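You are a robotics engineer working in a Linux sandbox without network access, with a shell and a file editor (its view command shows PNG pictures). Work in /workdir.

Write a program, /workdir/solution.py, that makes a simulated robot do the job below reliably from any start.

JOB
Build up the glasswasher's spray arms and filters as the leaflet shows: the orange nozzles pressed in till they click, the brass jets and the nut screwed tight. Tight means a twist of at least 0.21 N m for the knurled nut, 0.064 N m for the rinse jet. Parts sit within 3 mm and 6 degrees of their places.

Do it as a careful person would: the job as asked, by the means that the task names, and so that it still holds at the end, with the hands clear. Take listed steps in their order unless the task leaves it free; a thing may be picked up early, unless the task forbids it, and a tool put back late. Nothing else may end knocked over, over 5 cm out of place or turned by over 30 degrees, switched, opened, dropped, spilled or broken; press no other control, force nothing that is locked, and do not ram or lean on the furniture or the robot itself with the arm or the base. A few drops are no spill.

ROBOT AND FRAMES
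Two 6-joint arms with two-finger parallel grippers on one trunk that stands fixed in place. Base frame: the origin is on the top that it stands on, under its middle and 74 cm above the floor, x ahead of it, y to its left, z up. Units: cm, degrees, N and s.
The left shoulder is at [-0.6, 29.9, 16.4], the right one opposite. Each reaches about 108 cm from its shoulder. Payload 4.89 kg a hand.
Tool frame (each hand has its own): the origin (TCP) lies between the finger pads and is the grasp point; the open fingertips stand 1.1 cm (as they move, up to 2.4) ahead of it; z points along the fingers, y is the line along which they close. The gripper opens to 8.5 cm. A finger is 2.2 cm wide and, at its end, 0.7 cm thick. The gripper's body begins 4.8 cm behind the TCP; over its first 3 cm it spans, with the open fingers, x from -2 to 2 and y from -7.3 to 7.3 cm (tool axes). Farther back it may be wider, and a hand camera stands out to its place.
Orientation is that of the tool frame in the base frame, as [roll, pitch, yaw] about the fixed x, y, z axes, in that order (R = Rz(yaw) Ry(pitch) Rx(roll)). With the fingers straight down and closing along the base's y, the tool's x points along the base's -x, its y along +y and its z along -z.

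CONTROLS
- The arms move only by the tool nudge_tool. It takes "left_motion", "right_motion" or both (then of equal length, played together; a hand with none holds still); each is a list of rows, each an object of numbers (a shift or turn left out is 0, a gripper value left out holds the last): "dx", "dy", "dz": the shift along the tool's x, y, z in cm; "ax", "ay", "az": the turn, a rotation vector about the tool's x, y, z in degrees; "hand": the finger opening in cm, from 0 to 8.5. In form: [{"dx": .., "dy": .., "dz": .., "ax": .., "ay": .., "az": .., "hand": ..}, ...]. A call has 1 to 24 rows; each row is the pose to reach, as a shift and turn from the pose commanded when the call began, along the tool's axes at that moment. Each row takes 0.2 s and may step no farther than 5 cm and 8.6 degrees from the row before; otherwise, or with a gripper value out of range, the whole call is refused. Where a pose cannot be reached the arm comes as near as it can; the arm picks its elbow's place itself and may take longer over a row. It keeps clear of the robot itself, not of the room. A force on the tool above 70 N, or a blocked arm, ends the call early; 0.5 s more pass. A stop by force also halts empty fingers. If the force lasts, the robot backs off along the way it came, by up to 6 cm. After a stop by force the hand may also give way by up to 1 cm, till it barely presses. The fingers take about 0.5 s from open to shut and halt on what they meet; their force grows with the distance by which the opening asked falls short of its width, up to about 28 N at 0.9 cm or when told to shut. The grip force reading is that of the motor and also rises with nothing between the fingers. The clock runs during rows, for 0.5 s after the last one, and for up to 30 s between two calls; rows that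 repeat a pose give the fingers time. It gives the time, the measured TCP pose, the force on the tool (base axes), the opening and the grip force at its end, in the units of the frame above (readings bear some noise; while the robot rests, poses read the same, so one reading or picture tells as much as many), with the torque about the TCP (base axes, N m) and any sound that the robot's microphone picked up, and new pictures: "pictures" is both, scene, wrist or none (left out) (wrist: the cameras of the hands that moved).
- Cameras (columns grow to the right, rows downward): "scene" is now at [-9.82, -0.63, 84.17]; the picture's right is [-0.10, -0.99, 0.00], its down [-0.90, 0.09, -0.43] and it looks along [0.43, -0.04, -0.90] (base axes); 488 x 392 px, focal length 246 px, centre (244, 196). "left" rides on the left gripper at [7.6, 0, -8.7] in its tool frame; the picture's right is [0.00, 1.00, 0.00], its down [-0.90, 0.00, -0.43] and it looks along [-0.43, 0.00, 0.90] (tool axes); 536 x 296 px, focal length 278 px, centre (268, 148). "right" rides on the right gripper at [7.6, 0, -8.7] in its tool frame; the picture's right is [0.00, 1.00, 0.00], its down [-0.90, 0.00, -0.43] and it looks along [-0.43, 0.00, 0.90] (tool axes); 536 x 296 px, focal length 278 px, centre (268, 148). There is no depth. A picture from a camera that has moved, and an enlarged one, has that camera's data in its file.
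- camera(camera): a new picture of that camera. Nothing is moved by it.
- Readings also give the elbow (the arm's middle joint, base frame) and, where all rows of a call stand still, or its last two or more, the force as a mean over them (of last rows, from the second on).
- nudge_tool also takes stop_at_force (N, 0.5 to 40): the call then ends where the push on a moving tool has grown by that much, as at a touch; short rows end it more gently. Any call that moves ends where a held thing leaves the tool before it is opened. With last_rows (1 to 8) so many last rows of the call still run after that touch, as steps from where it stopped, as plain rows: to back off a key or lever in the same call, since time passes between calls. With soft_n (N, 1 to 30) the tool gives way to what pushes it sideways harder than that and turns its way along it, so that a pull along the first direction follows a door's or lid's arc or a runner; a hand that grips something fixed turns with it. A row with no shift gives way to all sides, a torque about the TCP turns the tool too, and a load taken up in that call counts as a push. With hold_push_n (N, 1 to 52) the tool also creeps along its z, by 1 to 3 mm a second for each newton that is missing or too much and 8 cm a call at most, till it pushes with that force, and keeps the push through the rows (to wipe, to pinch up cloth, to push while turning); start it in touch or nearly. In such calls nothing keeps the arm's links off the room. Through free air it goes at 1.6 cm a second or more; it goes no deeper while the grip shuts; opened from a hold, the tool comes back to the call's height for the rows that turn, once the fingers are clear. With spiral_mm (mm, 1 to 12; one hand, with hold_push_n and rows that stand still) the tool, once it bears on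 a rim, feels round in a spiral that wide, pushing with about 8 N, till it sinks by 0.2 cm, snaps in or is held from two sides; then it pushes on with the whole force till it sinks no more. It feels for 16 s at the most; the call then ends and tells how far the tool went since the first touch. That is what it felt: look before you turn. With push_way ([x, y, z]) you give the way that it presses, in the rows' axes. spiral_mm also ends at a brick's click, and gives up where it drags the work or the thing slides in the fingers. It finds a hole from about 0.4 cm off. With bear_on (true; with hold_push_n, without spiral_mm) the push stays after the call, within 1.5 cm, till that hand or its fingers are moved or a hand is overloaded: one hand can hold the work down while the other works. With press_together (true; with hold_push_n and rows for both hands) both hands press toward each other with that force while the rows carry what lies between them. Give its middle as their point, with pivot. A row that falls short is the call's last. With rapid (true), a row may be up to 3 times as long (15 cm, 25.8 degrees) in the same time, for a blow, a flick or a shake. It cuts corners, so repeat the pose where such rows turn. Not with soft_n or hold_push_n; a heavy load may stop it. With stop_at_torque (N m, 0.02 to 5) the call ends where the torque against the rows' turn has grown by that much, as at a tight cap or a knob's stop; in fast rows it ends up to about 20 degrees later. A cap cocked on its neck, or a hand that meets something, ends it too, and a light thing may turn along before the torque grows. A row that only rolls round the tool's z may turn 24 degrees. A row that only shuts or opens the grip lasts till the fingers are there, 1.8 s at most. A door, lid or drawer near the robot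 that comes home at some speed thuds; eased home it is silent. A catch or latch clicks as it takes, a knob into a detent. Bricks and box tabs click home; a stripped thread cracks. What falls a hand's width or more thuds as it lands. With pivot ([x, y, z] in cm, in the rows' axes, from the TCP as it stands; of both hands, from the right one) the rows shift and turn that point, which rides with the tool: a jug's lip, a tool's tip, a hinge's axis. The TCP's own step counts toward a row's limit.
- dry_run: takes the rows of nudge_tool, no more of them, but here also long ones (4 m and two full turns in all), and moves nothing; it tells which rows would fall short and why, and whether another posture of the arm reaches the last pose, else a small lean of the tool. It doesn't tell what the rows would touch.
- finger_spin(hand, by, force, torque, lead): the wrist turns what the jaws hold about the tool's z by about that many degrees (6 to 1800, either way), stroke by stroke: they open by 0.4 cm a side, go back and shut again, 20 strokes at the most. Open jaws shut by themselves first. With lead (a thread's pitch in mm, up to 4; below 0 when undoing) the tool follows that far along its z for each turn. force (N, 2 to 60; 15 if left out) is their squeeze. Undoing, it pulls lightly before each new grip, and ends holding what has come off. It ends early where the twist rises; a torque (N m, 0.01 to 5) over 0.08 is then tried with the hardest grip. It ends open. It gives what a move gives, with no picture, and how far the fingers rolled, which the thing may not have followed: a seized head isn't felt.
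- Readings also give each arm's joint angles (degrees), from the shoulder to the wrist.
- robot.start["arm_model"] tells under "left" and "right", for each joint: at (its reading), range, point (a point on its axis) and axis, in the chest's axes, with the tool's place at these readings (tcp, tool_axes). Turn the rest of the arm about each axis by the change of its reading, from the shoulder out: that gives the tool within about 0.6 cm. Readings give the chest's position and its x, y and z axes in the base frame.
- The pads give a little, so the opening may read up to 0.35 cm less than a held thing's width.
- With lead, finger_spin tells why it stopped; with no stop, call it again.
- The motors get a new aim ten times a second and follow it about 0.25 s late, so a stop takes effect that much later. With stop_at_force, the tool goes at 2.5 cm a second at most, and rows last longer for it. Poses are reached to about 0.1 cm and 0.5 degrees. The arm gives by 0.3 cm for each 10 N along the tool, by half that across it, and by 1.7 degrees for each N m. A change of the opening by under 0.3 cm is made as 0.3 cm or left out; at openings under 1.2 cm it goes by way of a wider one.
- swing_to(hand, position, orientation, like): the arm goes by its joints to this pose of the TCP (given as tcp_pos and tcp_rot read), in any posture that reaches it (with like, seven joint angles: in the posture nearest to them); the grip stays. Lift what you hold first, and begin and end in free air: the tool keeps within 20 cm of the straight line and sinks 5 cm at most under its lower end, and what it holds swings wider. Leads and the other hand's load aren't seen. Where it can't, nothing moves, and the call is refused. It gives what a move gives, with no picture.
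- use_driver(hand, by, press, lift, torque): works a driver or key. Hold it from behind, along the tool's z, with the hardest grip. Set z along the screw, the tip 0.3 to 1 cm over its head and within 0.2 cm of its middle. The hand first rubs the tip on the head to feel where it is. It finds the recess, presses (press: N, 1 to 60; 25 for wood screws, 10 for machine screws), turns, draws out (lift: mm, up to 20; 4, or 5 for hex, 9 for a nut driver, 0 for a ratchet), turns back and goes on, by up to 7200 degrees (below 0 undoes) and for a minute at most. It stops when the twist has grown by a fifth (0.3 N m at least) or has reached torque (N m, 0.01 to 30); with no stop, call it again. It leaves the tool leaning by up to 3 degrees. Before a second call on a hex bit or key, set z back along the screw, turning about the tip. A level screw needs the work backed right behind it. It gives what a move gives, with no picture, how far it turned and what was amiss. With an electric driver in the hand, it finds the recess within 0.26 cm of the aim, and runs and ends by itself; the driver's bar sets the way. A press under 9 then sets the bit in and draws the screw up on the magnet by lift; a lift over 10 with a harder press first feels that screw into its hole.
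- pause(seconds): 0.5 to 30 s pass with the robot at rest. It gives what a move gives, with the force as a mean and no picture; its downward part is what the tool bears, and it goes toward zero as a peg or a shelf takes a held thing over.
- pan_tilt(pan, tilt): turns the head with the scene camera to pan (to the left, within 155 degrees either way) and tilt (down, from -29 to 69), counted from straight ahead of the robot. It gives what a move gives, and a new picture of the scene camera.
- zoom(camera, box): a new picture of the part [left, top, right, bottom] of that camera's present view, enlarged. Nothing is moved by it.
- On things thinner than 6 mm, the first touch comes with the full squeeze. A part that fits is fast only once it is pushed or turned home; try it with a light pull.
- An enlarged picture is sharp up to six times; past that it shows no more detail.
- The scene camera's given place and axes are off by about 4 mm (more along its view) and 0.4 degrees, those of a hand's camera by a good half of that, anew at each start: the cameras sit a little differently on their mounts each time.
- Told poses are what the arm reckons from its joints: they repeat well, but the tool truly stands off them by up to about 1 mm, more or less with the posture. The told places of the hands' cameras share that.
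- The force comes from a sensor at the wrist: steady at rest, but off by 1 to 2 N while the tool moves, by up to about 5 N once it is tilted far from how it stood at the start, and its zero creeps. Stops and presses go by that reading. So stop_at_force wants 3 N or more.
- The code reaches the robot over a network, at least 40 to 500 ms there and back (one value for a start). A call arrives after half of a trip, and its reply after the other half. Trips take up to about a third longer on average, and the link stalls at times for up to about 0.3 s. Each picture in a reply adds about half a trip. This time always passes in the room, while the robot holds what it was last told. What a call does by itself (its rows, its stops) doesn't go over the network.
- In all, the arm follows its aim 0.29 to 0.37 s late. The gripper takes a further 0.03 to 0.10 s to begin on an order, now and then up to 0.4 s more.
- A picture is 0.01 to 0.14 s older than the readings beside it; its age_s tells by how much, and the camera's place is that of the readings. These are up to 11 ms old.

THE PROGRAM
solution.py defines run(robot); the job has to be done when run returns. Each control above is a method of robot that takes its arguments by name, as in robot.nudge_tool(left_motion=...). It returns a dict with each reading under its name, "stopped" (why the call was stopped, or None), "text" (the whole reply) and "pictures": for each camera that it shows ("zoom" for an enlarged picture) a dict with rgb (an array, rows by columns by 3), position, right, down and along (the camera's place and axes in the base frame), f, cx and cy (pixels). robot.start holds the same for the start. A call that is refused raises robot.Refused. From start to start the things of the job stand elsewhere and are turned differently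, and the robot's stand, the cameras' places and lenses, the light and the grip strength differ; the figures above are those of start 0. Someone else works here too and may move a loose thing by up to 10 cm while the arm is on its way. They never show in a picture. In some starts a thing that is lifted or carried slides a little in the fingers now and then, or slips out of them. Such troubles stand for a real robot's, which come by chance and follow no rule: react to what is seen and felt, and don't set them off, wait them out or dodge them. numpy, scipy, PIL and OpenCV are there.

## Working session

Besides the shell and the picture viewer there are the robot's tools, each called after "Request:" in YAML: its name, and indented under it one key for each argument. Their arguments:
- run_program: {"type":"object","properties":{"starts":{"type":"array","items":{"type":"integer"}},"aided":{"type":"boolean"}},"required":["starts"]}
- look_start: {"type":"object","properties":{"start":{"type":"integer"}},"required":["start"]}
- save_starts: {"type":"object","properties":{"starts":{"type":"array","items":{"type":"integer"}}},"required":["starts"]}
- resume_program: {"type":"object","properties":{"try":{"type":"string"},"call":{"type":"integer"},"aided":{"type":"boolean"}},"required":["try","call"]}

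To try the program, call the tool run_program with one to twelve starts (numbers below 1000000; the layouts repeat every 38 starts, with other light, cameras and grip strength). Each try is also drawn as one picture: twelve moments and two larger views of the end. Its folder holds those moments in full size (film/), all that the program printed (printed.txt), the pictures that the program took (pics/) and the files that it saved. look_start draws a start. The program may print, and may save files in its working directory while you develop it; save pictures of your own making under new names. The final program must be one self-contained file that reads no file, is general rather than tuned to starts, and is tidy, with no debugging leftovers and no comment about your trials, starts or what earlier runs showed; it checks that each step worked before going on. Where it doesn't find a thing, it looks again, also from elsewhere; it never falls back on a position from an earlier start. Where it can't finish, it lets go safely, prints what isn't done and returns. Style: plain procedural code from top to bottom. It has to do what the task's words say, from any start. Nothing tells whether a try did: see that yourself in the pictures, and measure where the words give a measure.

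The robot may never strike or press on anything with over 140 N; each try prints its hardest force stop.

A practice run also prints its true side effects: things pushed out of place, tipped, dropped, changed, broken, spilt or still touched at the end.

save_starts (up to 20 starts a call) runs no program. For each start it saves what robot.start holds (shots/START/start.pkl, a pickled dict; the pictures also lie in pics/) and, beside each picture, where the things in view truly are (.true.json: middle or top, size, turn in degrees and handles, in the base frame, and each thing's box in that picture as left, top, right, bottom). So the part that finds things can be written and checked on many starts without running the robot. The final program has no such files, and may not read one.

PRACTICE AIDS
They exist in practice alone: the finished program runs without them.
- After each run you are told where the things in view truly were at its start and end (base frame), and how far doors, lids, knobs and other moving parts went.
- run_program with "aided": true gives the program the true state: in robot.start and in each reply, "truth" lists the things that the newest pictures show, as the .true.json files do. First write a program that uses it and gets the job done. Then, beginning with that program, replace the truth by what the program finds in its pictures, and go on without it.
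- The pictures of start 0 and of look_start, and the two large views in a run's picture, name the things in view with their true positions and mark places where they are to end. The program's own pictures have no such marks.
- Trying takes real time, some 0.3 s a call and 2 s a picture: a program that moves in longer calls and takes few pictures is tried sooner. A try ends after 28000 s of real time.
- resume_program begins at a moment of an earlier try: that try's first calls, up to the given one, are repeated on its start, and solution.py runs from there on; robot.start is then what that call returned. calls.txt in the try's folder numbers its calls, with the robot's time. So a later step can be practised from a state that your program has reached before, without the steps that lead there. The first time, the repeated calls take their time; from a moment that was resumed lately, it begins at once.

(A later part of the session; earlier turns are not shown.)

```bash
cd /workdir; ls; ls dev tmp | head -150; cat dev/final.sh; cat dev/mk.sh; wc -l dev/p*.py
```

```text
__pycache__
dev
pics
runs
shots
solution.py
start0
tmp
dev:
build.sh
dbg.py
dims.py
final.sh
last.py
lib0.py
meas.py
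mk.sh
mkm.sh
mont.py
ortho.py
p1_model.py
p2_motion.py
p3_camera.py
p4_vision.py
p5_find.py
p6_plan.py
p7_job.py
p8_run.py
t1.py
t10.py
t11.py
t12.py
t13.py
t14.py
t15.py
t16.py
t2.py
t3.py
t4.py
t5.py
t6.py
t7.py
t8.py
t9.py
vis.py

tmp:
1.txt
2.txt
a.png
a.py
a1.py
a2.py
a3.py
a4.py
a5.py
a6.py
a7.py
a8.py
b.png
b.py
c.py
case_040_start47.pkl
case_040_start48.pkl
case_040_start50.pkl
case_040_start53.pkl
case_043_start53.pkl
dev_backup1
dev_backup2
dev_backup3
dev_backup4
dev_backup5
dev_backup6
dev_backup7
dev_backup8
dev_backup9
e1.py
e10.py
e11.py
e12.py
e2.py
e3.py
e4.py
e5.py
e6.py
e7.py
e8.py
e9.py
edit.py
ends.py
final_v2.py
final_v3.py
final_v4.py
final_v5.py
g.py
g2.py
g3.py
g4.py
g5.py
g6.py
h.py
h2.py
h3.py
k.py
lay.py
m.png
m1.png
m1.py
m2.png
m2.py
m6.png
m7.png
mc.py
mc1.pkl
mc2.pkl
mc2.py
mc3.pkl
mc3.py
mc4.py
mc5.py
mc6.py
mcA.pkl
mem.py
moves40.pkl
moves42.pkl
moves43.pkl
n.py
o0.png
o1.txt
o11.png
o13.png
o16.png
o17.png
o2.txt
o3.png
o5.png
o6.png
o7.png
o8.png
p.py
parts.pkl
plate.pkl
q.py
q2.py
r.py
s.pkl
s.py
s0.png
s1.png
s2.png
s3.png
s_023_start0.png
s_023_start16.png
s_023_start3.png
s_023_start7.png
seq.py
sim.py
stand.txt
#!/bin/bash
cd /workdir/dev; cat p1_model.py p2_motion.py p3_camera.py p4_vision.py p5_find.py p6_plan.py p7_job.py p8_run.py | grep -v '#D$' > ../solution.py
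cd ..; python3 -m py_compile solution.py; grep -nE "\b(log|rd|keep|keepfit|trace|checkpoint|Counted)\(" solution.py | grep -v np.log; awk 'length>120{print FILENAME": "FNR" long"}' solution.py; wc -l solution.py
#!/bin/bash
# usage: mk.sh runfile [state.pkl]
cd /workdir/dev; cat p1_model.py dbg.py p2_motion.py p3_camera.py p4_vision.py p5_find.py p6_plan.py p7_job.py $1 > ../solution.py
cd ..; if [ -n "$2" ]; then echo "STATE='$(base64 -w0 $2)'" >> solution.py; fi; python3 -m py_compile solution.py
   363 dev/p1_model.py
   197 dev/p2_motion.py
   117 dev/p3_camera.py
   218 dev/p4_vision.py
   383 dev/p5_find.py
   282 dev/p6_plan.py
   687 dev/p7_job.py
    20 dev/p8_run.py
  2267 total
```

```bash
cd /workdir; cat tmp/h.py; cat tmp/sim.py
```

```text
exec(open('/workdir/dev/vis.py').read()); exec(open('dev/p6_plan.py').read()); exec(open('dev/p7_job.py').read())
def zooms(run):
    calls=[l.split() for l in open('runs/%s/calls.txt'%run)]; T=[float(c[1]) for c in calls if c[3] in('zoom','pan_tilt')]
    fs=sorted([f for f in glob.glob('runs/%s/pics/*.json'%run) if 'true' not in f and not f.split('/')[-1].startswith('000')],key=lambda f:int(f.split('/')[-1].split('_')[0]))
    assert len(T)==len(fs),(len(T),len(fs)); return np.array(T),fs
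def tool_at(run,t):
    T,fs=zooms(run); i=np.flatnonzero(T<=t+.6)[-1]; j=json.load(open(fs[i])); j['rgb']=np.zeros((2,2,3)); return as_view(j,'x')['told']@inverse(CAMERA),fs[i]
def state_at(run,t):
    c=[(float(re.match(r'\[(\d+)',l).group(1)),int(l.split()[3])) for l in open('runs/%s/log.txt'%run) if 'CHECKPOINT' in l]
    return state('runs/%s/state_%d.pkl'%(run,[n for tt,n in c if tt<=t][-1]))
def report(hand,tool,op):
    q=joints_for(hand,tool); arm,upper=arm_balls(hand,q); hb=hand_balls(op); g=moved_balls(tool,hb); F=arm_frames(hand,q)
    S={n:solids_of([n]) for n in WORLD}; S.update({'room%d'%i:[s] for i,s in enumerate(ROOM)}); S['oarm']=arm_balls(OTHER[hand],PARKED)[1]; S['tray']=placed([TRAY],WORLD['board']['pose'])
    out=[]
    for n,s in S.items():
        for tag,B in (('arm',arm),('hand',g)):
            d=distances(B[:,:3],packed(s))-B[:,3]; i=d.argmin(); out.append((round(float(d[i]),1),n,tag,int(i) if tag=='arm' else rd(hb[i],1)))
    print('  q',rd(q,0),'tcp',rd(tool[:3,3],1),'z',rd(tool[:3,2]),'x',rd(tool[:3,0]),'elbow',rd(F[1][:3,3],1),'wrist',rd(F[2][:3,3],1)); print('    ',[o for o in sorted(out,key=lambda o:o[0]) if o[2]=='arm'][:3],[o for o in sorted(out,key=lambda o:o[0]) if o[2]=='hand' and o[3][3]>1][:3])
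if __name__=='__main__':
  for run,t in (('030_start0',1210),('030_start0',1257),('030_start3',556),('030_start3',1114),('030_start16',1615)):
    state_at(run,t); tool,f=tool_at(run,t); print(run,t,f); report('right',tool@shift(z=4.5),2.8)
  for run,t,d in (('030_start11',2498,2.4),('030_start18',1017,2.5)):
    state_at(run,t); tool,f=tool_at(run,t); print(run,t,f); report('right',shift(z=-d)@tool,1.7)
__name__='x'
exec(open('tmp/h.py').read()); import time
def log(*a): print('     ',*a)
def put(name,x,y,yaw,lean): WORLD[name]=dict(kind=PARTS[name],pose=shift(x,y,floor_at((x,y,0)))@resting(PARTS[name],yaw,lean))
def setq(h,q): READ[h+'_joint angles']=np.insert(q,2,0); AIM[h]=arm_frames(h,q)[3]
def go(h,tool,op,tag):
    READ[h+'_gripper_width']=op; o=OTHER[h]
    try:
        if np.abs(joints_now(o)-PARKED[o]).max()>8: route(o,PARKED[o]); setq(o,PARKED[o])
        q=joints_for(h,tool)
        if q is None: print('      !! unreachable',tag); return
        t=time.time(); P=swing_poses(h,q)
        if len(P)>70 or time.time()-t>6: print('      long way',tag,len(P),rd(time.time()-t,1))
    except Setback as e: print('      !!',tag,e)
    setq(h,joints_for(h,tool))
def look(name,hand):
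    p=place_of(WORLD[name]); o={h:viewpoints(h,p,name,18+size_of(PARTS[name])/2) for h in SIDE}; h=min(o,key=lambda e:o[e][0]+3*(e!=hand))
    if o[h][0]>4: print('      view',h,rd(o[h][0]))
    for t in o[h][1]: go(h,t,3,'view')
def whole(names):
  for h in SIDE: setq(h,PARKED[h]); READ[h+'_gripper_width']=8.5
  for name in names:
    for k in range(6):
        t=time.time(); m=plan_move(name,True); t=time.time()-t
        if not m: print(name,'NO MOVE',rd(place_of(WORLD[name]))); break
        h=m['hand']; look(name,h)
        print(name,rd(place_of(WORLD[name]),0),h,'final' if m['final'] else rd(m['goal'][:3,3],0),'lean',rd(lean_of(m['goal']),0),'slant',rd(180-lean_of(m['pose']@m['grip']),0),rd(180-lean_of(m['goal']@m['grip']),0),'cost',rd(m['cost'],1),'t',rd(t,0),flush=True)
        tool=m['pose']@m['grip']; go(h,tool@shift(z=-5),m['width']+m['spare'],'pick'); HELD[h]=name,inverse(m['grip']); setq(h,joints_for(h,shift(*m['out'])@shift(z=3)@tool)); READ[h+'_gripper_width']=m['width']
        g=m['goal']@m['grip']
        if m['final']:
            b=beside(h,name,shift(z=SEATS[name][3])@g); go(h,b,m['width'],'beside'); c=clearance(h,b,carried_balls(h,m['width']),obstacles(h))
            worst=min(clearance(h,p,carried_balls(h,m['width']),obstacles(h)) for p in line(b,shift(z=SEATS[name][3]+2)@g,1))
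            if min(c,worst)<.5: print('      beside gap',rd(c),rd(worst))
        else: go(h,shift(z=3)@g,m['width'],'down')
        del HELD[h]; WORLD[name]['pose']=m['goal']; setq(h,joints_for(h,g@shift(z=-5)))
        if m['final']: break
    SEATED[name]=shift(); reseat()
    if PARTS[name] in THREADS:
        if room_to_roll(seat_of(name)): print('      rolls')
        else: h,T=plan_stroke(name); go(h,T[0]@shift(z=-5),2.7,'stroke'); print('      ',rd(joints_for(h,T[0]),0),rd(joints_for(h,T[-1]),0))
if len(sys.argv)<2:
    state(glob.glob('runs/057_start74/state_*')[0]); put('wash nozzle 3',10.6,-55.9,50,90); put('knurled nut',14,-81.3,0,90); put('thrust washer',33.8,-86.3,90,90)
    whole(ORDER)
```

```bash
cd /workdir; cat dev/p1_model.py dev/p2_motion.py
```

```text
"""Build up the glasswasher's spray arms and filters as the leaflet shows.

The head camera finds the parts and the hand cameras measure them, both by fitting
edge models. Every move is planned clear of what was found. Units: cm, degrees, N.
Poses are 4 x 4 matrices; a part's z axis points up when it is in its place.
"""
import itertools
import re

import cv2
import numpy as np
from scipy import ndimage
from scipy.optimize import linear_sum_assignment
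from scipy.spatial import KDTree
from scipy.spatial.transform import Rotation

RANDOM = np.random.default_rng(0)
READ = {}      # the latest readings
HEARD = []     # the snaps and clicks so far
AIM = {}       # hand -> the pose last commanded
AIM_WEIGHT = dict(left=1, right=1)  # on how many readings that pose rests
ASKED = {}     # hand -> the opening last commanded
LENS = {}      # camera -> correction of its told pose
FIRST = {}     # hand -> its camera's first picture
SURVEYS = []   # the first and the latest picture of the table from the head
WORLD = {}     # name -> {"kind", "pose"} of all that has been found
HELD = {}      # hand -> (name, pose in the tool's frame)
SEATED = {}    # name -> pose, relative to its place, of a part that has been put there
DONE = set()   # the names of the parts that are home and fast
TRIES = {}     # name -> setbacks so far
REFUTED = []   # (kind, point) where a close look did not find that kind
BUMPED = []    # the tool's poses that the fingers could not get to, or at which they missed


# ---------------------------------------------------------------- poses

def shift(x=0.0, y=0.0, z=0.0):
    pose = np.eye(4)
    pose[:3, 3] = x, y, z
    return pose


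def turn(axis, degrees):
    i, j = {"x": (1, 2), "y": (2, 0), "z": (0, 1)}[axis]
    c, s = np.cos(np.radians(degrees)), np.sin(np.radians(degrees))
    pose = np.eye(4)
    pose[i, i], pose[i, j], pose[j, i], pose[j, j] = c, -s, s, c
    return pose


def from_twist(twist):
    """The pose of a shift and a rotation vector."""
    pose = shift(*twist[:3])
    pose[:3, :3] = Rotation.from_rotvec(twist[3:], degrees=True).as_matrix()
    return pose


def to_twist(pose):
    return np.r_[pose[:3, 3], Rotation.from_matrix(pose[:3, :3]).as_rotvec(degrees=True)]


def inverse(pose):
    result = np.eye(4)
    result[:3, :3] = pose[:3, :3].T
    result[:3, 3] = -pose[:3, 3] @ pose[:3, :3]
    return result


def carry(pose, points):
    return np.asarray(points, float) @ pose[:3, :3].T + pose[:3, 3]


def length(vectors):
    return np.linalg.norm(vectors, axis=-1)


def angle(a, b):
    return np.degrees(np.arccos(np.clip(a @ b / length(a) / length(b), -1, 1)))


def heading(vector):
    return np.degrees(np.arctan2(vector[1], vector[0]))


def downward(yaw=0.0, tilt=0.0):
    """Fingers down; a tilt above zero leans the gripper's body toward its camera's side."""
    return turn("z", yaw) @ turn("y", 180 - tilt)


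# ---------------------------------------------------------------- shapes

def box(low, high, pose=np.eye(4)):
    """A solid is (pose, half sizes, ring radius); a box has a ring radius below zero."""
    low, high = np.array(low, float), np.array(high, float)
    return pose @ shift(*(low + high) / 2), (high - low) / 2, -1.0


def tube(outer, inner, low, high, x=0.0, y=0.0, pose=np.eye(4)):
    inner = inner or -outer
    half = np.array([(outer - inner) / 2, 1e3, (high - low) / 2])
    return pose @ shift(x, y, (low + high) / 2), half, (outer + inner) / 2


def placed(solids, pose):
    return [(pose @ own, half, ring) for own, half, ring in solids]


def packed(solids):
    poses, halves, rings = (np.array(column) for column in zip(*solids))
    return np.linalg.inv(poses)[:, :3].astype("f4"), halves.astype("f4"), rings.astype("f4")


def distances(points, pack):
    """Signed distance from each point to the nearest solid."""
    inverses, halves, rings = pack
    local = inverses[:, :, :3] @ points.T.astype("f4") + inverses[:, :, 3:]
    round_ = rings >= 0
    local[round_, 0] = np.hypot(local[round_, 0], local[round_, 1]) - rings[round_, None]
    over = np.abs(local) - halves[:, :, None]
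    return (np.sqrt((np.maximum(over, 0) ** 2).sum(1)) + np.minimum(over.max(1), 0)).min(0)


def sweep(profile, x=0.0, y=0.0, core=(0.0, 0.0), pose=np.eye(4)):
    """A profile of (radius, height), led round a point or round a rectangle of half sizes core.

    It runs upward on outer walls; its two ends only give the slopes of the outermost faces.
    """
    return np.array(profile, float), np.array(core, float), pose @ shift(x, y)


def hole_profile(radius, top):
    return [(radius + 1, top), (radius, top), (radius, top - 1)]


def round_shape(profile, tubes):
    """A turned part, from its visible profile and its tubes (outer, inner, low, high)."""
    tubes = np.array(tubes, float)
    return dict(sweeps=[sweep(profile)], solids=[tube(*one) for one in tubes], tubes=tubes,
                radius=tubes[:, 0].max(), low=tubes[:, 2].min(), high=tubes[:, 3].max())


def ring_shape(outer, inner, height, c=0.05, d=0.1):
    loop = [(inner + d, 0), (outer - c, 0), (outer, c), (outer, height - c), (outer - c, height),
            (inner + d, height), (inner, height - d), (inner, d)]
    return round_shape(loop + loop[:2], [(outer, inner, 0, height)])


def plug_shape(head, c, peg, depth, d, dot):
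    profile = [(0, -depth), (peg - d, -depth), (peg, d - depth), (peg, 0), (head, 0), (head, 1.4 - c),
               (head - c, 1.4), (0, 1.4)]
    shape = round_shape(profile, [(head, 0, 0, 1.4), (peg, 0, -depth, 0)])
    shape["sweeps"].append(sweep([(0.5, 1.4), (dot, 1.4), (0, 1.4)]))
    return shape


def arm_shape(half_width, thick, hub, hub_half, corner, holes, bore):
    sweeps = [sweep([(0, 0), (1.0, 0), (1.0, thick), (0, thick)], core=(11.0, half_width - 1.0)),
              sweep([(corner, thick - 1), (corner, hub), (0, hub)], core=(hub_half - corner, half_width - corner)),
              sweep(hole_profile(0.02, hub), core=(0.78, 0.78))]
    sweeps += [sweep(hole_profile(bore, thick), x, pose=face) for x in holes
               for face in (shift(), shift(z=thick) @ turn("x", 180))]
    solids = [box((-12, -half_width, 0), (12, half_width, thick)),
              box((-hub_half, -half_width, 0), (hub_half, half_width, hub))]
    return dict(sweeps=sweeps, solids=solids, radius=half_width, low=0.0, high=hub, holes=holes, thick=thick)


BOARD_TOP, PLATE_TOP, HUB_TOP, SQUARE_TOP, THREAD_TOP = 1.2, 3.4, 5.4, 13.0, 15.4
CUP_SEAT, PIPE_SEAT = (-5.2, 9.5), (-6.6, -11.5)
SOCKETS = ([(-10.7, 12.0 - 4.8 * i) for i in range(6)]
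           + [(x, y) for x in (-10.0, -4.5) for y in (-19.0, -24.5)])
BESIDE_BOARD = [box((-15, 38, -3), (14, 70, 3)),           # a tray of tarts
                box((9.5, 47, -3), (60, 120, 30)),         # the next job's things
                box((-12.5, -120, -3), (60, -60, 120))]    # the shelf
LEAFLET_FACE = shift(-9.65) @ turn("y", 27)

SHAPES = {
    "board": dict(
        sweeps=[sweep([(0, 0.15), (0.1, 0.15), (0.1, BOARD_TOP - 0.2), (0, BOARD_TOP - 0.2)], core=(13.9, 35.9))],
        solids=[box((-14, -36, 0), (14, 36, BOARD_TOP)), tube(0.8, 0, 0, 2.8, 9.0, -17.8)]
        + [tube(0.9, 0, 0, 2.2, x, y) for x, y in SOCKETS]),
    "leaflet": dict(
        sweeps=[sweep([(0.1, -0.3), (0.1, 0), (0, 0)], -14.85, core=(14.75, 20.9),
                      pose=LEAFLET_FACE @ turn("y", 90) @ turn("x", 180))],
        solids=[box((0, -21, -3), (9, 21, 29.7), LEAFLET_FACE), box((3, -21, -3), (10, 21, 24))]),
    "plate": dict(
        sweeps=[sweep([(1.5, 0), (1.5, PLATE_TOP - 0.05), (0, PLATE_TOP)], core=(7.5, 12.5)),
                sweep(hole_profile(2.49, PLATE_TOP - 0.02), *CUP_SEAT),
                sweep(hole_profile(1.27, PLATE_TOP - 0.02), *PIPE_SEAT),
                sweep([(3, PLATE_TOP), (2.39, PLATE_TOP), (2.39, HUB_TOP - 0.15), (2.24, HUB_TOP), (0, HUB_TOP)]),
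                sweep([(1, HUB_TOP), (0.02, HUB_TOP), (0.02, SQUARE_TOP - 0.3), (-0.16, SQUARE_TOP),
                       (-0.5, SQUARE_TOP)], core=(0.76, 0.76)),
                sweep([(0.6, SQUARE_TOP), (0.38, SQUARE_TOP), (0.38, THREAD_TOP - 0.28), (0.27, THREAD_TOP),
                       (0, THREAD_TOP)])],
        solids=[box((-9, -14, 0), (9, 14, PLATE_TOP)), tube(2.4, 0, 0, HUB_TOP),
                box((-0.75, -0.75, 0), (0.75, 0.75, SQUARE_TOP - 0.1)), tube(0.4, 0, 0, THREAD_TOP)]),
    "overflow pipe": ring_shape(1.2, 0.86, 9.0, 0.12, 0.01),
    "filter cup": round_shape([(0, 0), (2.15, 0), (2.4, 0.25), (2.4, 0.7), (2.4, 3.2), (2.4, 3.8), (2.19, 3.8),
                               (2.035, 3.65), (2.035, 1)], [(2.4, 2.035, 0, 3.8), (2.4, 0, 0, 0.3)]),
    "fine sieve": round_shape([(0, 0), (1.75, 0), (2.0, 0.25), (2.0, 0.6), (0.65, 0.6), (0.65, 4.05), (0.5, 4.2),
                               (0, 4.2)], [(2.0, 0, 0, 0.6), (0.65, 0, 0, 4.2)]),
    "bearing ring": ring_shape(2.1, 1.165, 1.0),
    "wash arm": arm_shape(1.5, 1.6, 2.4, 1.88, 0.6, (-10.7, -7.6, -4.5, 4.5, 7.6, 10.7), 0.5),
    "wash nozzle": plug_shape(0.8, 0.185, 0.5, 0.9, 0.13, 0.27),
    "spacer sleeve": ring_shape(1.645, 1.17, 2.2),
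    "rinse arm": arm_shape(1.2, 1.4, 2.0, 1.7, 0.4, (-10.5, -5.8, 5.8, 10.5), 0.39),
    "thrust washer": ring_shape(1.4, 0.44, 1.0),
    "knurled nut": round_shape([(0, 0.63), (1.56, 0.63), (1.56, 1.82), (1.48, 1.9), (0.425, 1.9), (0.425, 1)],
                               [(1.56, 0.425, 0.63, 1.9), (1.1, 0.425, 0, 0.63)]),
    "rinse jet": plug_shape(0.87, 0.12, 0.38, 0.5, 0.1, 0.14),
}


# ---------------------------------------------------------------- the robot's body

SIDE = {"left": -1, "right": 1}
OTHER = {"left": "right", "right": "left"}
JOINT_LOW = np.array([-165, -90, 8, -60, 10, -170])
JOINT_HIGH = np.array([165, 105, 158, 265, 165, 170])
PARKED = {hand: np.array([40.0, -35, 70, 35, 90, 40]) for hand in SIDE}
CAMERA = shift(7.6, 0, -8.7) @ turn("y", -25.5) @ turn("z", 90)
HEAD_STAND = [tube(5.05, 0, 0, 4.8), box((-3.3, -3.3, 0), (3.3, 3.3, 8.5)), box((-9, -2.6, 8.4), (7.7, 2.6, 10.6)),
              tube(3.7, 0, 8.4, 12.4, -8.5), tube(3.0, 0, 0, 80, pose=shift(0, 0, 10) @ turn("y", -11))]
ROOM = [box((-40, -200, -9), (90, 200, 0)),     # the table
        box((66, -200, 0), (90, 200, 120)),     # the window
        *HEAD_STAND]


def furniture():
    return ROOM + (placed(BESIDE_BOARD, WORLD["board"]["pose"]) if "board" in WORLD else [])


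def search_area():
    """The ranges of x and of y in which parts are looked for."""
    return np.array([(-11, 64), np.add((-52, 47), round(WORLD["board"]["pose"][1, 3]))])


def from_base(hand, point):
    return length(point[:2] - (6, -42 * SIDE[hand]))


def arm_frames(hand, q):
    """Frames at the shoulder, the elbow, the first wrist joint and the tool."""
    side = SIDE[hand]
    shoulder = shift(6, -42 * side, 16.4) @ turn("z", side * q[0]) @ turn("y", q[1])
    elbow = shoulder @ shift(z=42.5) @ turn("y", q[2])
    wrist = elbow @ shift(z=39.2) @ turn("y", -q[3])
    tool = (wrist @ shift(10, 13.4 * side) @ turn("x", side * (90 - q[4])) @ turn("y", 180)
            @ turn("z", side * q[5]) @ shift(z=24.2))
    return shoulder, elbow, wrist, tool


def joints_for(hand, tool):
    """The joint angles that reach a pose with the elbow up, or None."""
    side = SIDE[hand]
    wrist = carry(tool, (0, 0, -24.2)) - (6, -42 * side, 16.4)
    radius = length(wrist[:2])
    if radius < 16:
        return None
    swing = heading(wrist) - side * np.degrees(np.arcsin(13.4 / radius))
    m = turn("z", -swing) @ tool @ turn("y", 180)
    pitch, roll, spin = np.degrees([np.arctan2(m[0, 2], m[2, 2]), np.arcsin(np.clip(-m[1, 2], -1, 1)),
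                                    np.arctan2(m[1, 0], m[1, 1])])
    x, _, z = carry(turn("z", -swing), wrist) - carry(turn("y", pitch), (10, 0, 0))
    bend = (x * x + z * z - 42.5 ** 2 - 39.2 ** 2) / (2 * 42.5 * 39.2)
    if abs(bend) > 1:
        return None
    elbow = np.degrees(np.arccos(bend))
    lift = np.degrees(np.arctan2(x, z) - np.arctan2(39.2 * np.sqrt(1 - bend ** 2), 42.5 + 39.2 * bend))
    q = np.array([side * swing, lift, elbow, lift + elbow - pitch, 90 - side * roll, -side * spin])
    return q if (q > JOINT_LOW).all() and (q < JOINT_HIGH).all() else None


def joints_now(hand):
    return np.delete(READ[hand + "_joint angles"], 2)


def tool_now(hand):
    pose = shift(*READ[hand + "_tcp_pos"])
    pose[:3, :3] = Rotation.from_euler("xyz", READ[hand + "_tcp_rot"], degrees=True).as_matrix()
    return pose


def fingertip(opening):
    """How far the fingertips stand ahead of the TCP."""
    return np.sqrt(5.75 ** 2 - (opening / 2 - 0.55) ** 2) - 3.3


def finger_solids(opening):
    tip, half = fingertip(opening), opening / 2
    finger = [box((-1.1, half, tip - 0.6), (1.1, half + 0.7, tip)),
              box((-1.3, half, tip - 6), (1.3, half + 1.5, tip - 0.6))]
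    return finger + placed(finger, turn("z", 180))


def hand_balls(opening):
    """Balls (x, y, z, radius with a margin) that cover the gripper, in the tool's frame."""
    tip, half = fingertip(opening), opening / 2
    balls = [(x, half + y, tip - z, 0.04) for x in (-1.1, -0.37, 0.37, 1.1)
             for y, z in ((0, 0), (0.7, 0), (0, 0.6), (1.05, 0.58), (1.35, 0.75), (1.35, 1.6), (0, 1.6),
                          (1.35, 2.5), (0, 2.7), (1.4, 3.6))]
    balls += [(0, half + 1.3, tip - 5.1, 2.0), (0, 5.0 + half / 5, -5.6, 2.2), (0, 4.8 + half / 5, -7.8, 2.2),
              (0, (half + 6) / 2, -4.3, 2.0), (0, 1.1, -6.9, 2.2), (0, 2.8, -6.9, 2.2), (0, 1.8, -9.2, 2.7),
              (-4.1, 0.6, -9.8, 2.2), (-4.1, 0.6, -11.4, 2.2)]
    balls += [(x, -y, z, r) for x, y, z, r in balls]
    balls += [(7.9, 0, -10.3, 3.0), (5, 0, -12, 2.0), (0, 0, -12, 4.4), (0, 0, -15, 4.6), (0, 0, -18.5, 5.0),
              (0, 0, -22, 5.2), (0, 0, -26, 5.4)]
    return np.array(balls)


def arm_balls(hand, q):
    """Balls that cover the forearm, the elbow and the wrist."""
    side = SIDE[hand]
    _, elbow, wrist, _ = arm_frames(hand, q)
    centres = np.r_[carry(elbow, [(0, 0, z) for z in (40, 33, 27, 21, 14, 7, 0)] + [(0, y * side, 0) for y in (7, 14)]),
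                    carry(wrist, [(0, 6.5 * side, 0), (-2, 13.4 * side, 0), (4, 13.4 * side, 0)])]
    return np.c_[centres, [7.6] + [5.6] * 6 + [6.2] * 2 + [5.6] * 3]


def upper_arm(hand, q, margin=0.0):
    """The solids of an upper arm, its shoulder and its base, grown by a margin."""
    side, shoulder = SIDE[hand], arm_frames(hand, q)[0]
    return [tube(5.4 + margin, 0, 0, 42.5, 0, 13.8 * side, shoulder),
            tube(6.2 + margin, 0, 0, 21 + margin, pose=shoulder @ turn("x", -90 * side)),
            tube(7.6 + 0.85 * margin, 0, 0, 23 + margin, 6, -42 * side)]


def moved_balls(pose, balls):
    return np.c_[carry(pose, balls[:, :3]), balls[:, 3]]


def least_gap(balls, pack):
    return (distances(balls[:, :3], pack) - balls[:, 3]).min()


def part_balls(kind):
    shape = SHAPES[kind]
    if "holes" in shape:
        return np.array([(x, 0, 1.2, 1.8) for x in np.linspace(-11, 11, 12)])
    return np.array([(outer * np.cos(a), outer * np.sin(a), z, 0.0) for outer, _, low, high in shape["tubes"]
                     for a in np.arange(12) * np.pi / 6 for z in np.linspace(low, high, int(high - low) // 2 + 2)])


def obstacles(hand, without=(), idle=None, margin=3.0):
    """All that this hand and its arm must keep clear of, with the other arm parked or at the angles idle."""
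    solids, idle = furniture(), PARKED[OTHER[hand]] if idle is None else idle
    skipped = set(without) | {name for name, _ in HELD.values()}
    for name, thing in WORLD.items():
        if name not in skipped:
            solids += placed(SHAPES[thing["kind"]]["solids"], thing["pose"])
    _, elbow, _, tool = arm_frames(OTHER[hand], idle)
    solids += upper_arm(OTHER[hand], idle, margin)
    solids += [tube(6, 0, -6, 45, pose=elbow), tube(10, 0, -30, 2, pose=tool)]
    return packed(solids)


def clearance(hand, tool, balls, pack, q=None):
    """The least gap round the gripper's balls and its arm at a pose; below zero where it won't do."""
    q = joints_for(hand, tool) if q is None else q
    if q is None:
        return -99.0
    gripper = moved_balls(tool, balls)
    return min(least_gap(np.r_[gripper, arm_balls(hand, q)], pack),
               least_gap(gripper, packed(upper_arm(hand, q, 1.4))))


# ---------------------------------------------------------------- moving

class Setback(Exception):
    """A step did not go as planned and has to be tried afresh."""


def note(reply):
    READ.update(reply)
    HEARD.extend(re.findall(r"heard:.*(snap|click)", reply.get("text", "")))
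    return reply


def opening_now(hand):
    return float(np.clip(READ[hand + "_gripper_width"], 0, 8.5))


def grips_something(hand):
    return opening_now(hand) > ASKED[hand] + 0.35


def resync(hand):
    """Take the measured pose for the commanded one, after a call that left it unknown."""
    AIM[hand], AIM_WEIGHT[hand] = tool_now(hand), 1


def send(robot, hand, poses, opening=None, **options):
    """One call of the arm through these poses."""
    start, back = AIM[hand], inverse(AIM[hand])
    rows = [dict(zip(("dx", "dy", "dz", "ax", "ay", "az"), map(float, to_twist(back @ pose)))) for pose in poses]
    if opening is not None:
        ASKED[hand] = rows[0]["hand"] = float(np.clip(opening, 0, 8.5))
    reply = note(robot.nudge_tool(**{hand + "_motion": rows}, **options))
    AIM[hand] = poses[-1]
    if reply["stopped"] and "stop_at_force" in options:
        way = (poses[-1] - start)[:3, 3]
        AIM[hand] = shift(*way * ((tool_now(hand) - start)[:3, 3] @ way) / (way @ way + 1e-9)) @ start
    elif reply["stopped"] or "hold_push_n" in options or "out of reach" in reply.get("text", ""):
        resync(hand)
    trace(hand, poses, opening, options, reply)  #D
    if hand in HELD and not grips_something(hand):
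        raise Setback("the %s slipped from the fingers" % PARTS[HELD[hand][0]])
    return reply


def line(start, end, step=4.0):
    twist = to_twist(inverse(start) @ end)
    count = int(max(length(twist[:3]) / step, length(twist[3:]) / 7.0)) + 1
    return [start @ from_twist(twist * (i + 1) / count) for i in range(count)]


def follow(robot, hand, poses):
    """Move through free air; the readings, averaged over moves, keep the commanded pose known."""
    poses = poses + poses[-1:]
    for first in range(0, len(poses), 22):
        reply = send(robot, hand, poses[first:first + 22])
        if reply["stopped"]:
            raise Setback("a move was stopped: %s" % reply["stopped"])
    error = to_twist(inverse(AIM[hand]) @ tool_now(hand))
    if length(error[:3]) > 0.25 or length(error[3:]) > 1:
        log("resync", hand, rd(error))  #D
        return resync(hand)
    AIM_WEIGHT[hand] = min(AIM_WEIGHT[hand] + 1, 6)
    AIM[hand] = AIM[hand] @ from_twist(error / AIM_WEIGHT[hand])


def slide(robot, hand, goal, step=4.0):
    follow(robot, hand, line(AIM[hand], goal, step))


def feel_toward(robot, hand, goal, force, step):
    """Move slowly toward a pose; tells whether a push of that force ended the move."""
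    poses = line(AIM[hand], goal, step) + [goal]
    return any(send(robot, hand, poses[first:first + 24], stop_at_force=force)["stopped"]
               for first in range(0, len(poses), 24))


def line_up(robot, hand, goal, tip):
    """Bring a point of the tool to where it is at the goal: the arm moves in steps of 1 mm, a lean does the rest."""
    for _ in range(3):
        actual = tool_now(hand)
        miss = (carry(goal, tip) - carry(actual, tip)) * (1, 1, 0)
        if length(miss) < 0.025:
            break
        lever = carry(actual, tip) - actual[:3, 3]
        lean = np.clip(np.degrees(np.cross(lever, miss) / (lever @ lever)), -1.2, 1.2)
        pose = from_twist(np.r_[0, 0, 0, lean]) @ AIM[hand]
        pose[:3, 3] = np.r_[np.clip(actual[:2, 3], goal[:2, 3] - 0.06, goal[:2, 3] + 0.06), goal[2, 3]]
        send(robot, hand, [pose] * 3)
    log("  line up", rd(miss[:2], 3))  #D


def joint_path(hand, start, end, fineness=1):
    count = int(np.abs(end - start).max() / 7.0) + 1
    while True:
        poses = [arm_frames(hand, q)[3] for q in np.linspace(start, end, count + 1)]
        worst = max(max(length(a[:3, 3] - b[:3, 3]) / 4.5,
                        np.degrees(np.arccos(min(1, (np.sum(a[:3, :3] * b[:3, :3]) - 1) / 2))) / 7.8)
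                    for a, b in zip(poses, poses[1:]))
        if worst <= 1:
            return np.linspace(start, end, count * fineness + 1)[1:]
        count = int(count * worst) + 1


def carried_balls(hand, opening):
    balls = hand_balls(opening)
    if hand in HELD:
        name, in_hand = HELD[hand]
        balls = np.r_[balls, moved_balls(in_hand, part_balls(WORLD[name]["kind"]))]
    return balls


def room_test(hand, goal):
    """A test of the poses on a way to these joint angles; near a cramped end it asks for less room."""
    balls, pack = carried_balls(hand, opening_now(hand)), obstacles(hand, idle=joints_now(OTHER[hand]))
    ends = [arm_frames(hand, q)[3] for q in (joints_now(hand), goal)]
    gaps = [clearance(hand, tool, balls, pack, q) for tool, q in zip(ends, (joints_now(hand), goal))]

    def has_room(tool, q=None):
        wanted = min(1.5, *(gap - 0.2 + 0.15 * length((tool - end)[:3, 3]) for gap, end in zip(gaps, ends)))
        return clearance(hand, tool, balls, pack, q) >= wanted

    return has_room


def route(hand, goal):
    """Legs between joint angles that lead to the goal, as direct as there is room for."""
    has_room, ends = room_test(hand, goal), [joints_now(hand), goal]
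    tools = [arm_frames(hand, q)[3] for q in ends]
    lowest = min(tool[2, 3] for tool in tools)
    for attempt in range(400):
        height = lowest + (3 * attempt if attempt < 9 else RANDOM.uniform(0, 32))
        stray = 0 if attempt < 9 else min(8.0, attempt / 10)
        ways = [shift(*RANDOM.normal(0, stray, 2), max(0, height - tool[2, 3])) @ tool for tool in tools]
        ways = [joints_for(hand, way) if length(way[:3, 3] - tool[:3, 3]) > 0.1 else q
                for way, tool, q in zip(ways, tools, ends)]
        if attempt >= 9 and attempt % 2:
            across = (tools[0][1, 3] + tools[1][1, 3]) / 2 + RANDOM.uniform(-30, 30)
            middle = shift(RANDOM.uniform(18, 42), across, max(height, 18))
            ways.insert(1, joints_for(hand, middle @ downward(RANDOM.uniform(-180, 180))))
        ways = ends[:1] + [q for q in ways if q is not None] + ends[1:]
        legs = [(a, b) for a, b in zip(ways, ways[1:]) if np.abs(a - b).max() > 0]
        if all(has_room(arm_frames(hand, q)[3], q)
               for a, b in legs for q in RANDOM.permutation(joint_path(hand, a, b, 3))):
            return legs
    raise Setback("no free way for the %s arm" % hand)


def low_ways(hand, goal):
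    """Ways to carry a part to these joint angles, straight or in an arc, and as low as there is room for."""
    balls, pack = carried_balls(hand, opening_now(hand)), obstacles(hand, idle=joints_now(OTHER[hand]))
    has_room, start = room_test(hand, goal), joints_now(hand)
    tools = [arm_frames(hand, q)[3] for q in (start, *joint_path(hand, start, goal, 2))]
    points = np.array([(tool @ HELD[hand][1])[:3, 3] for tool in tools])
    shares = np.linspace(0, 1, len(tools))[:, None]
    for bulge in ((0, 0, 0), (-7, 0, 0), (7, 0, 0), (0, -7, 0), (0, 7, 0)):
        track = (points[0] + shares * (points[-1] - points[0]) + np.sin(np.pi * shares) * bulge) * (1, 1, 0)
        level = [shift(*offset) @ tool for offset, tool in zip(track - points, tools)]
        heights = [next((z for z in range(3, 28) if clearance(hand, shift(z=z) @ tool, balls, pack) > 2.2), 28)
                   for tool in level]
        heights = ndimage.grey_closing(ndimage.maximum_filter1d(heights, 3), 9)
        stops = [tools[0]] + [shift(z=z) @ tool for z, tool in zip(heights, level)] + [tools[-1]]
        poses = [pose for a, b in zip(stops, stops[1:]) for pose in line(a, b, 2.0)]
        if all(map(has_room, poses)):
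            yield poses


def swing_poses(hand, goal):
    """The poses on a way to these joint angles; a part is carried slowly and low, so that it can't fall far."""
    poses = [arm_frames(hand, q)[3] for a, b in route(hand, goal) for q in joint_path(hand, a, b, 1 + (hand in HELD))]
    ways = [poses, *low_ways(hand, goal)] if hand in HELD else [poses]
    return min(ways, key=lambda way: sum(carry(pose, (0, 0, 2.4))[2] ** 2 for pose in way))


def swing(robot, hand, goal):
    poses = swing_poses(hand, goal)
    follow(robot, hand, line(AIM[hand], poses[0]) + poses[1:])
    if np.abs(joints_now(hand) - goal).max() > 8:
        raise Setback("the %s arm fell short" % hand)


def park(robot, hand):
    if np.abs(joints_now(hand) - PARKED[hand]).max() > 8:
        swing(robot, hand, PARKED[hand])


def travel(robot, hand, goal):
    park(robot, OTHER[hand])
    q = joints_for(hand, goal)
    if q is None:
        raise Setback("a pose is out of reach")
    swing(robot, hand, q)


def set_fingers(robot, hand, opening):
    send(robot, hand, [AIM[hand]] * 2, opening)
```

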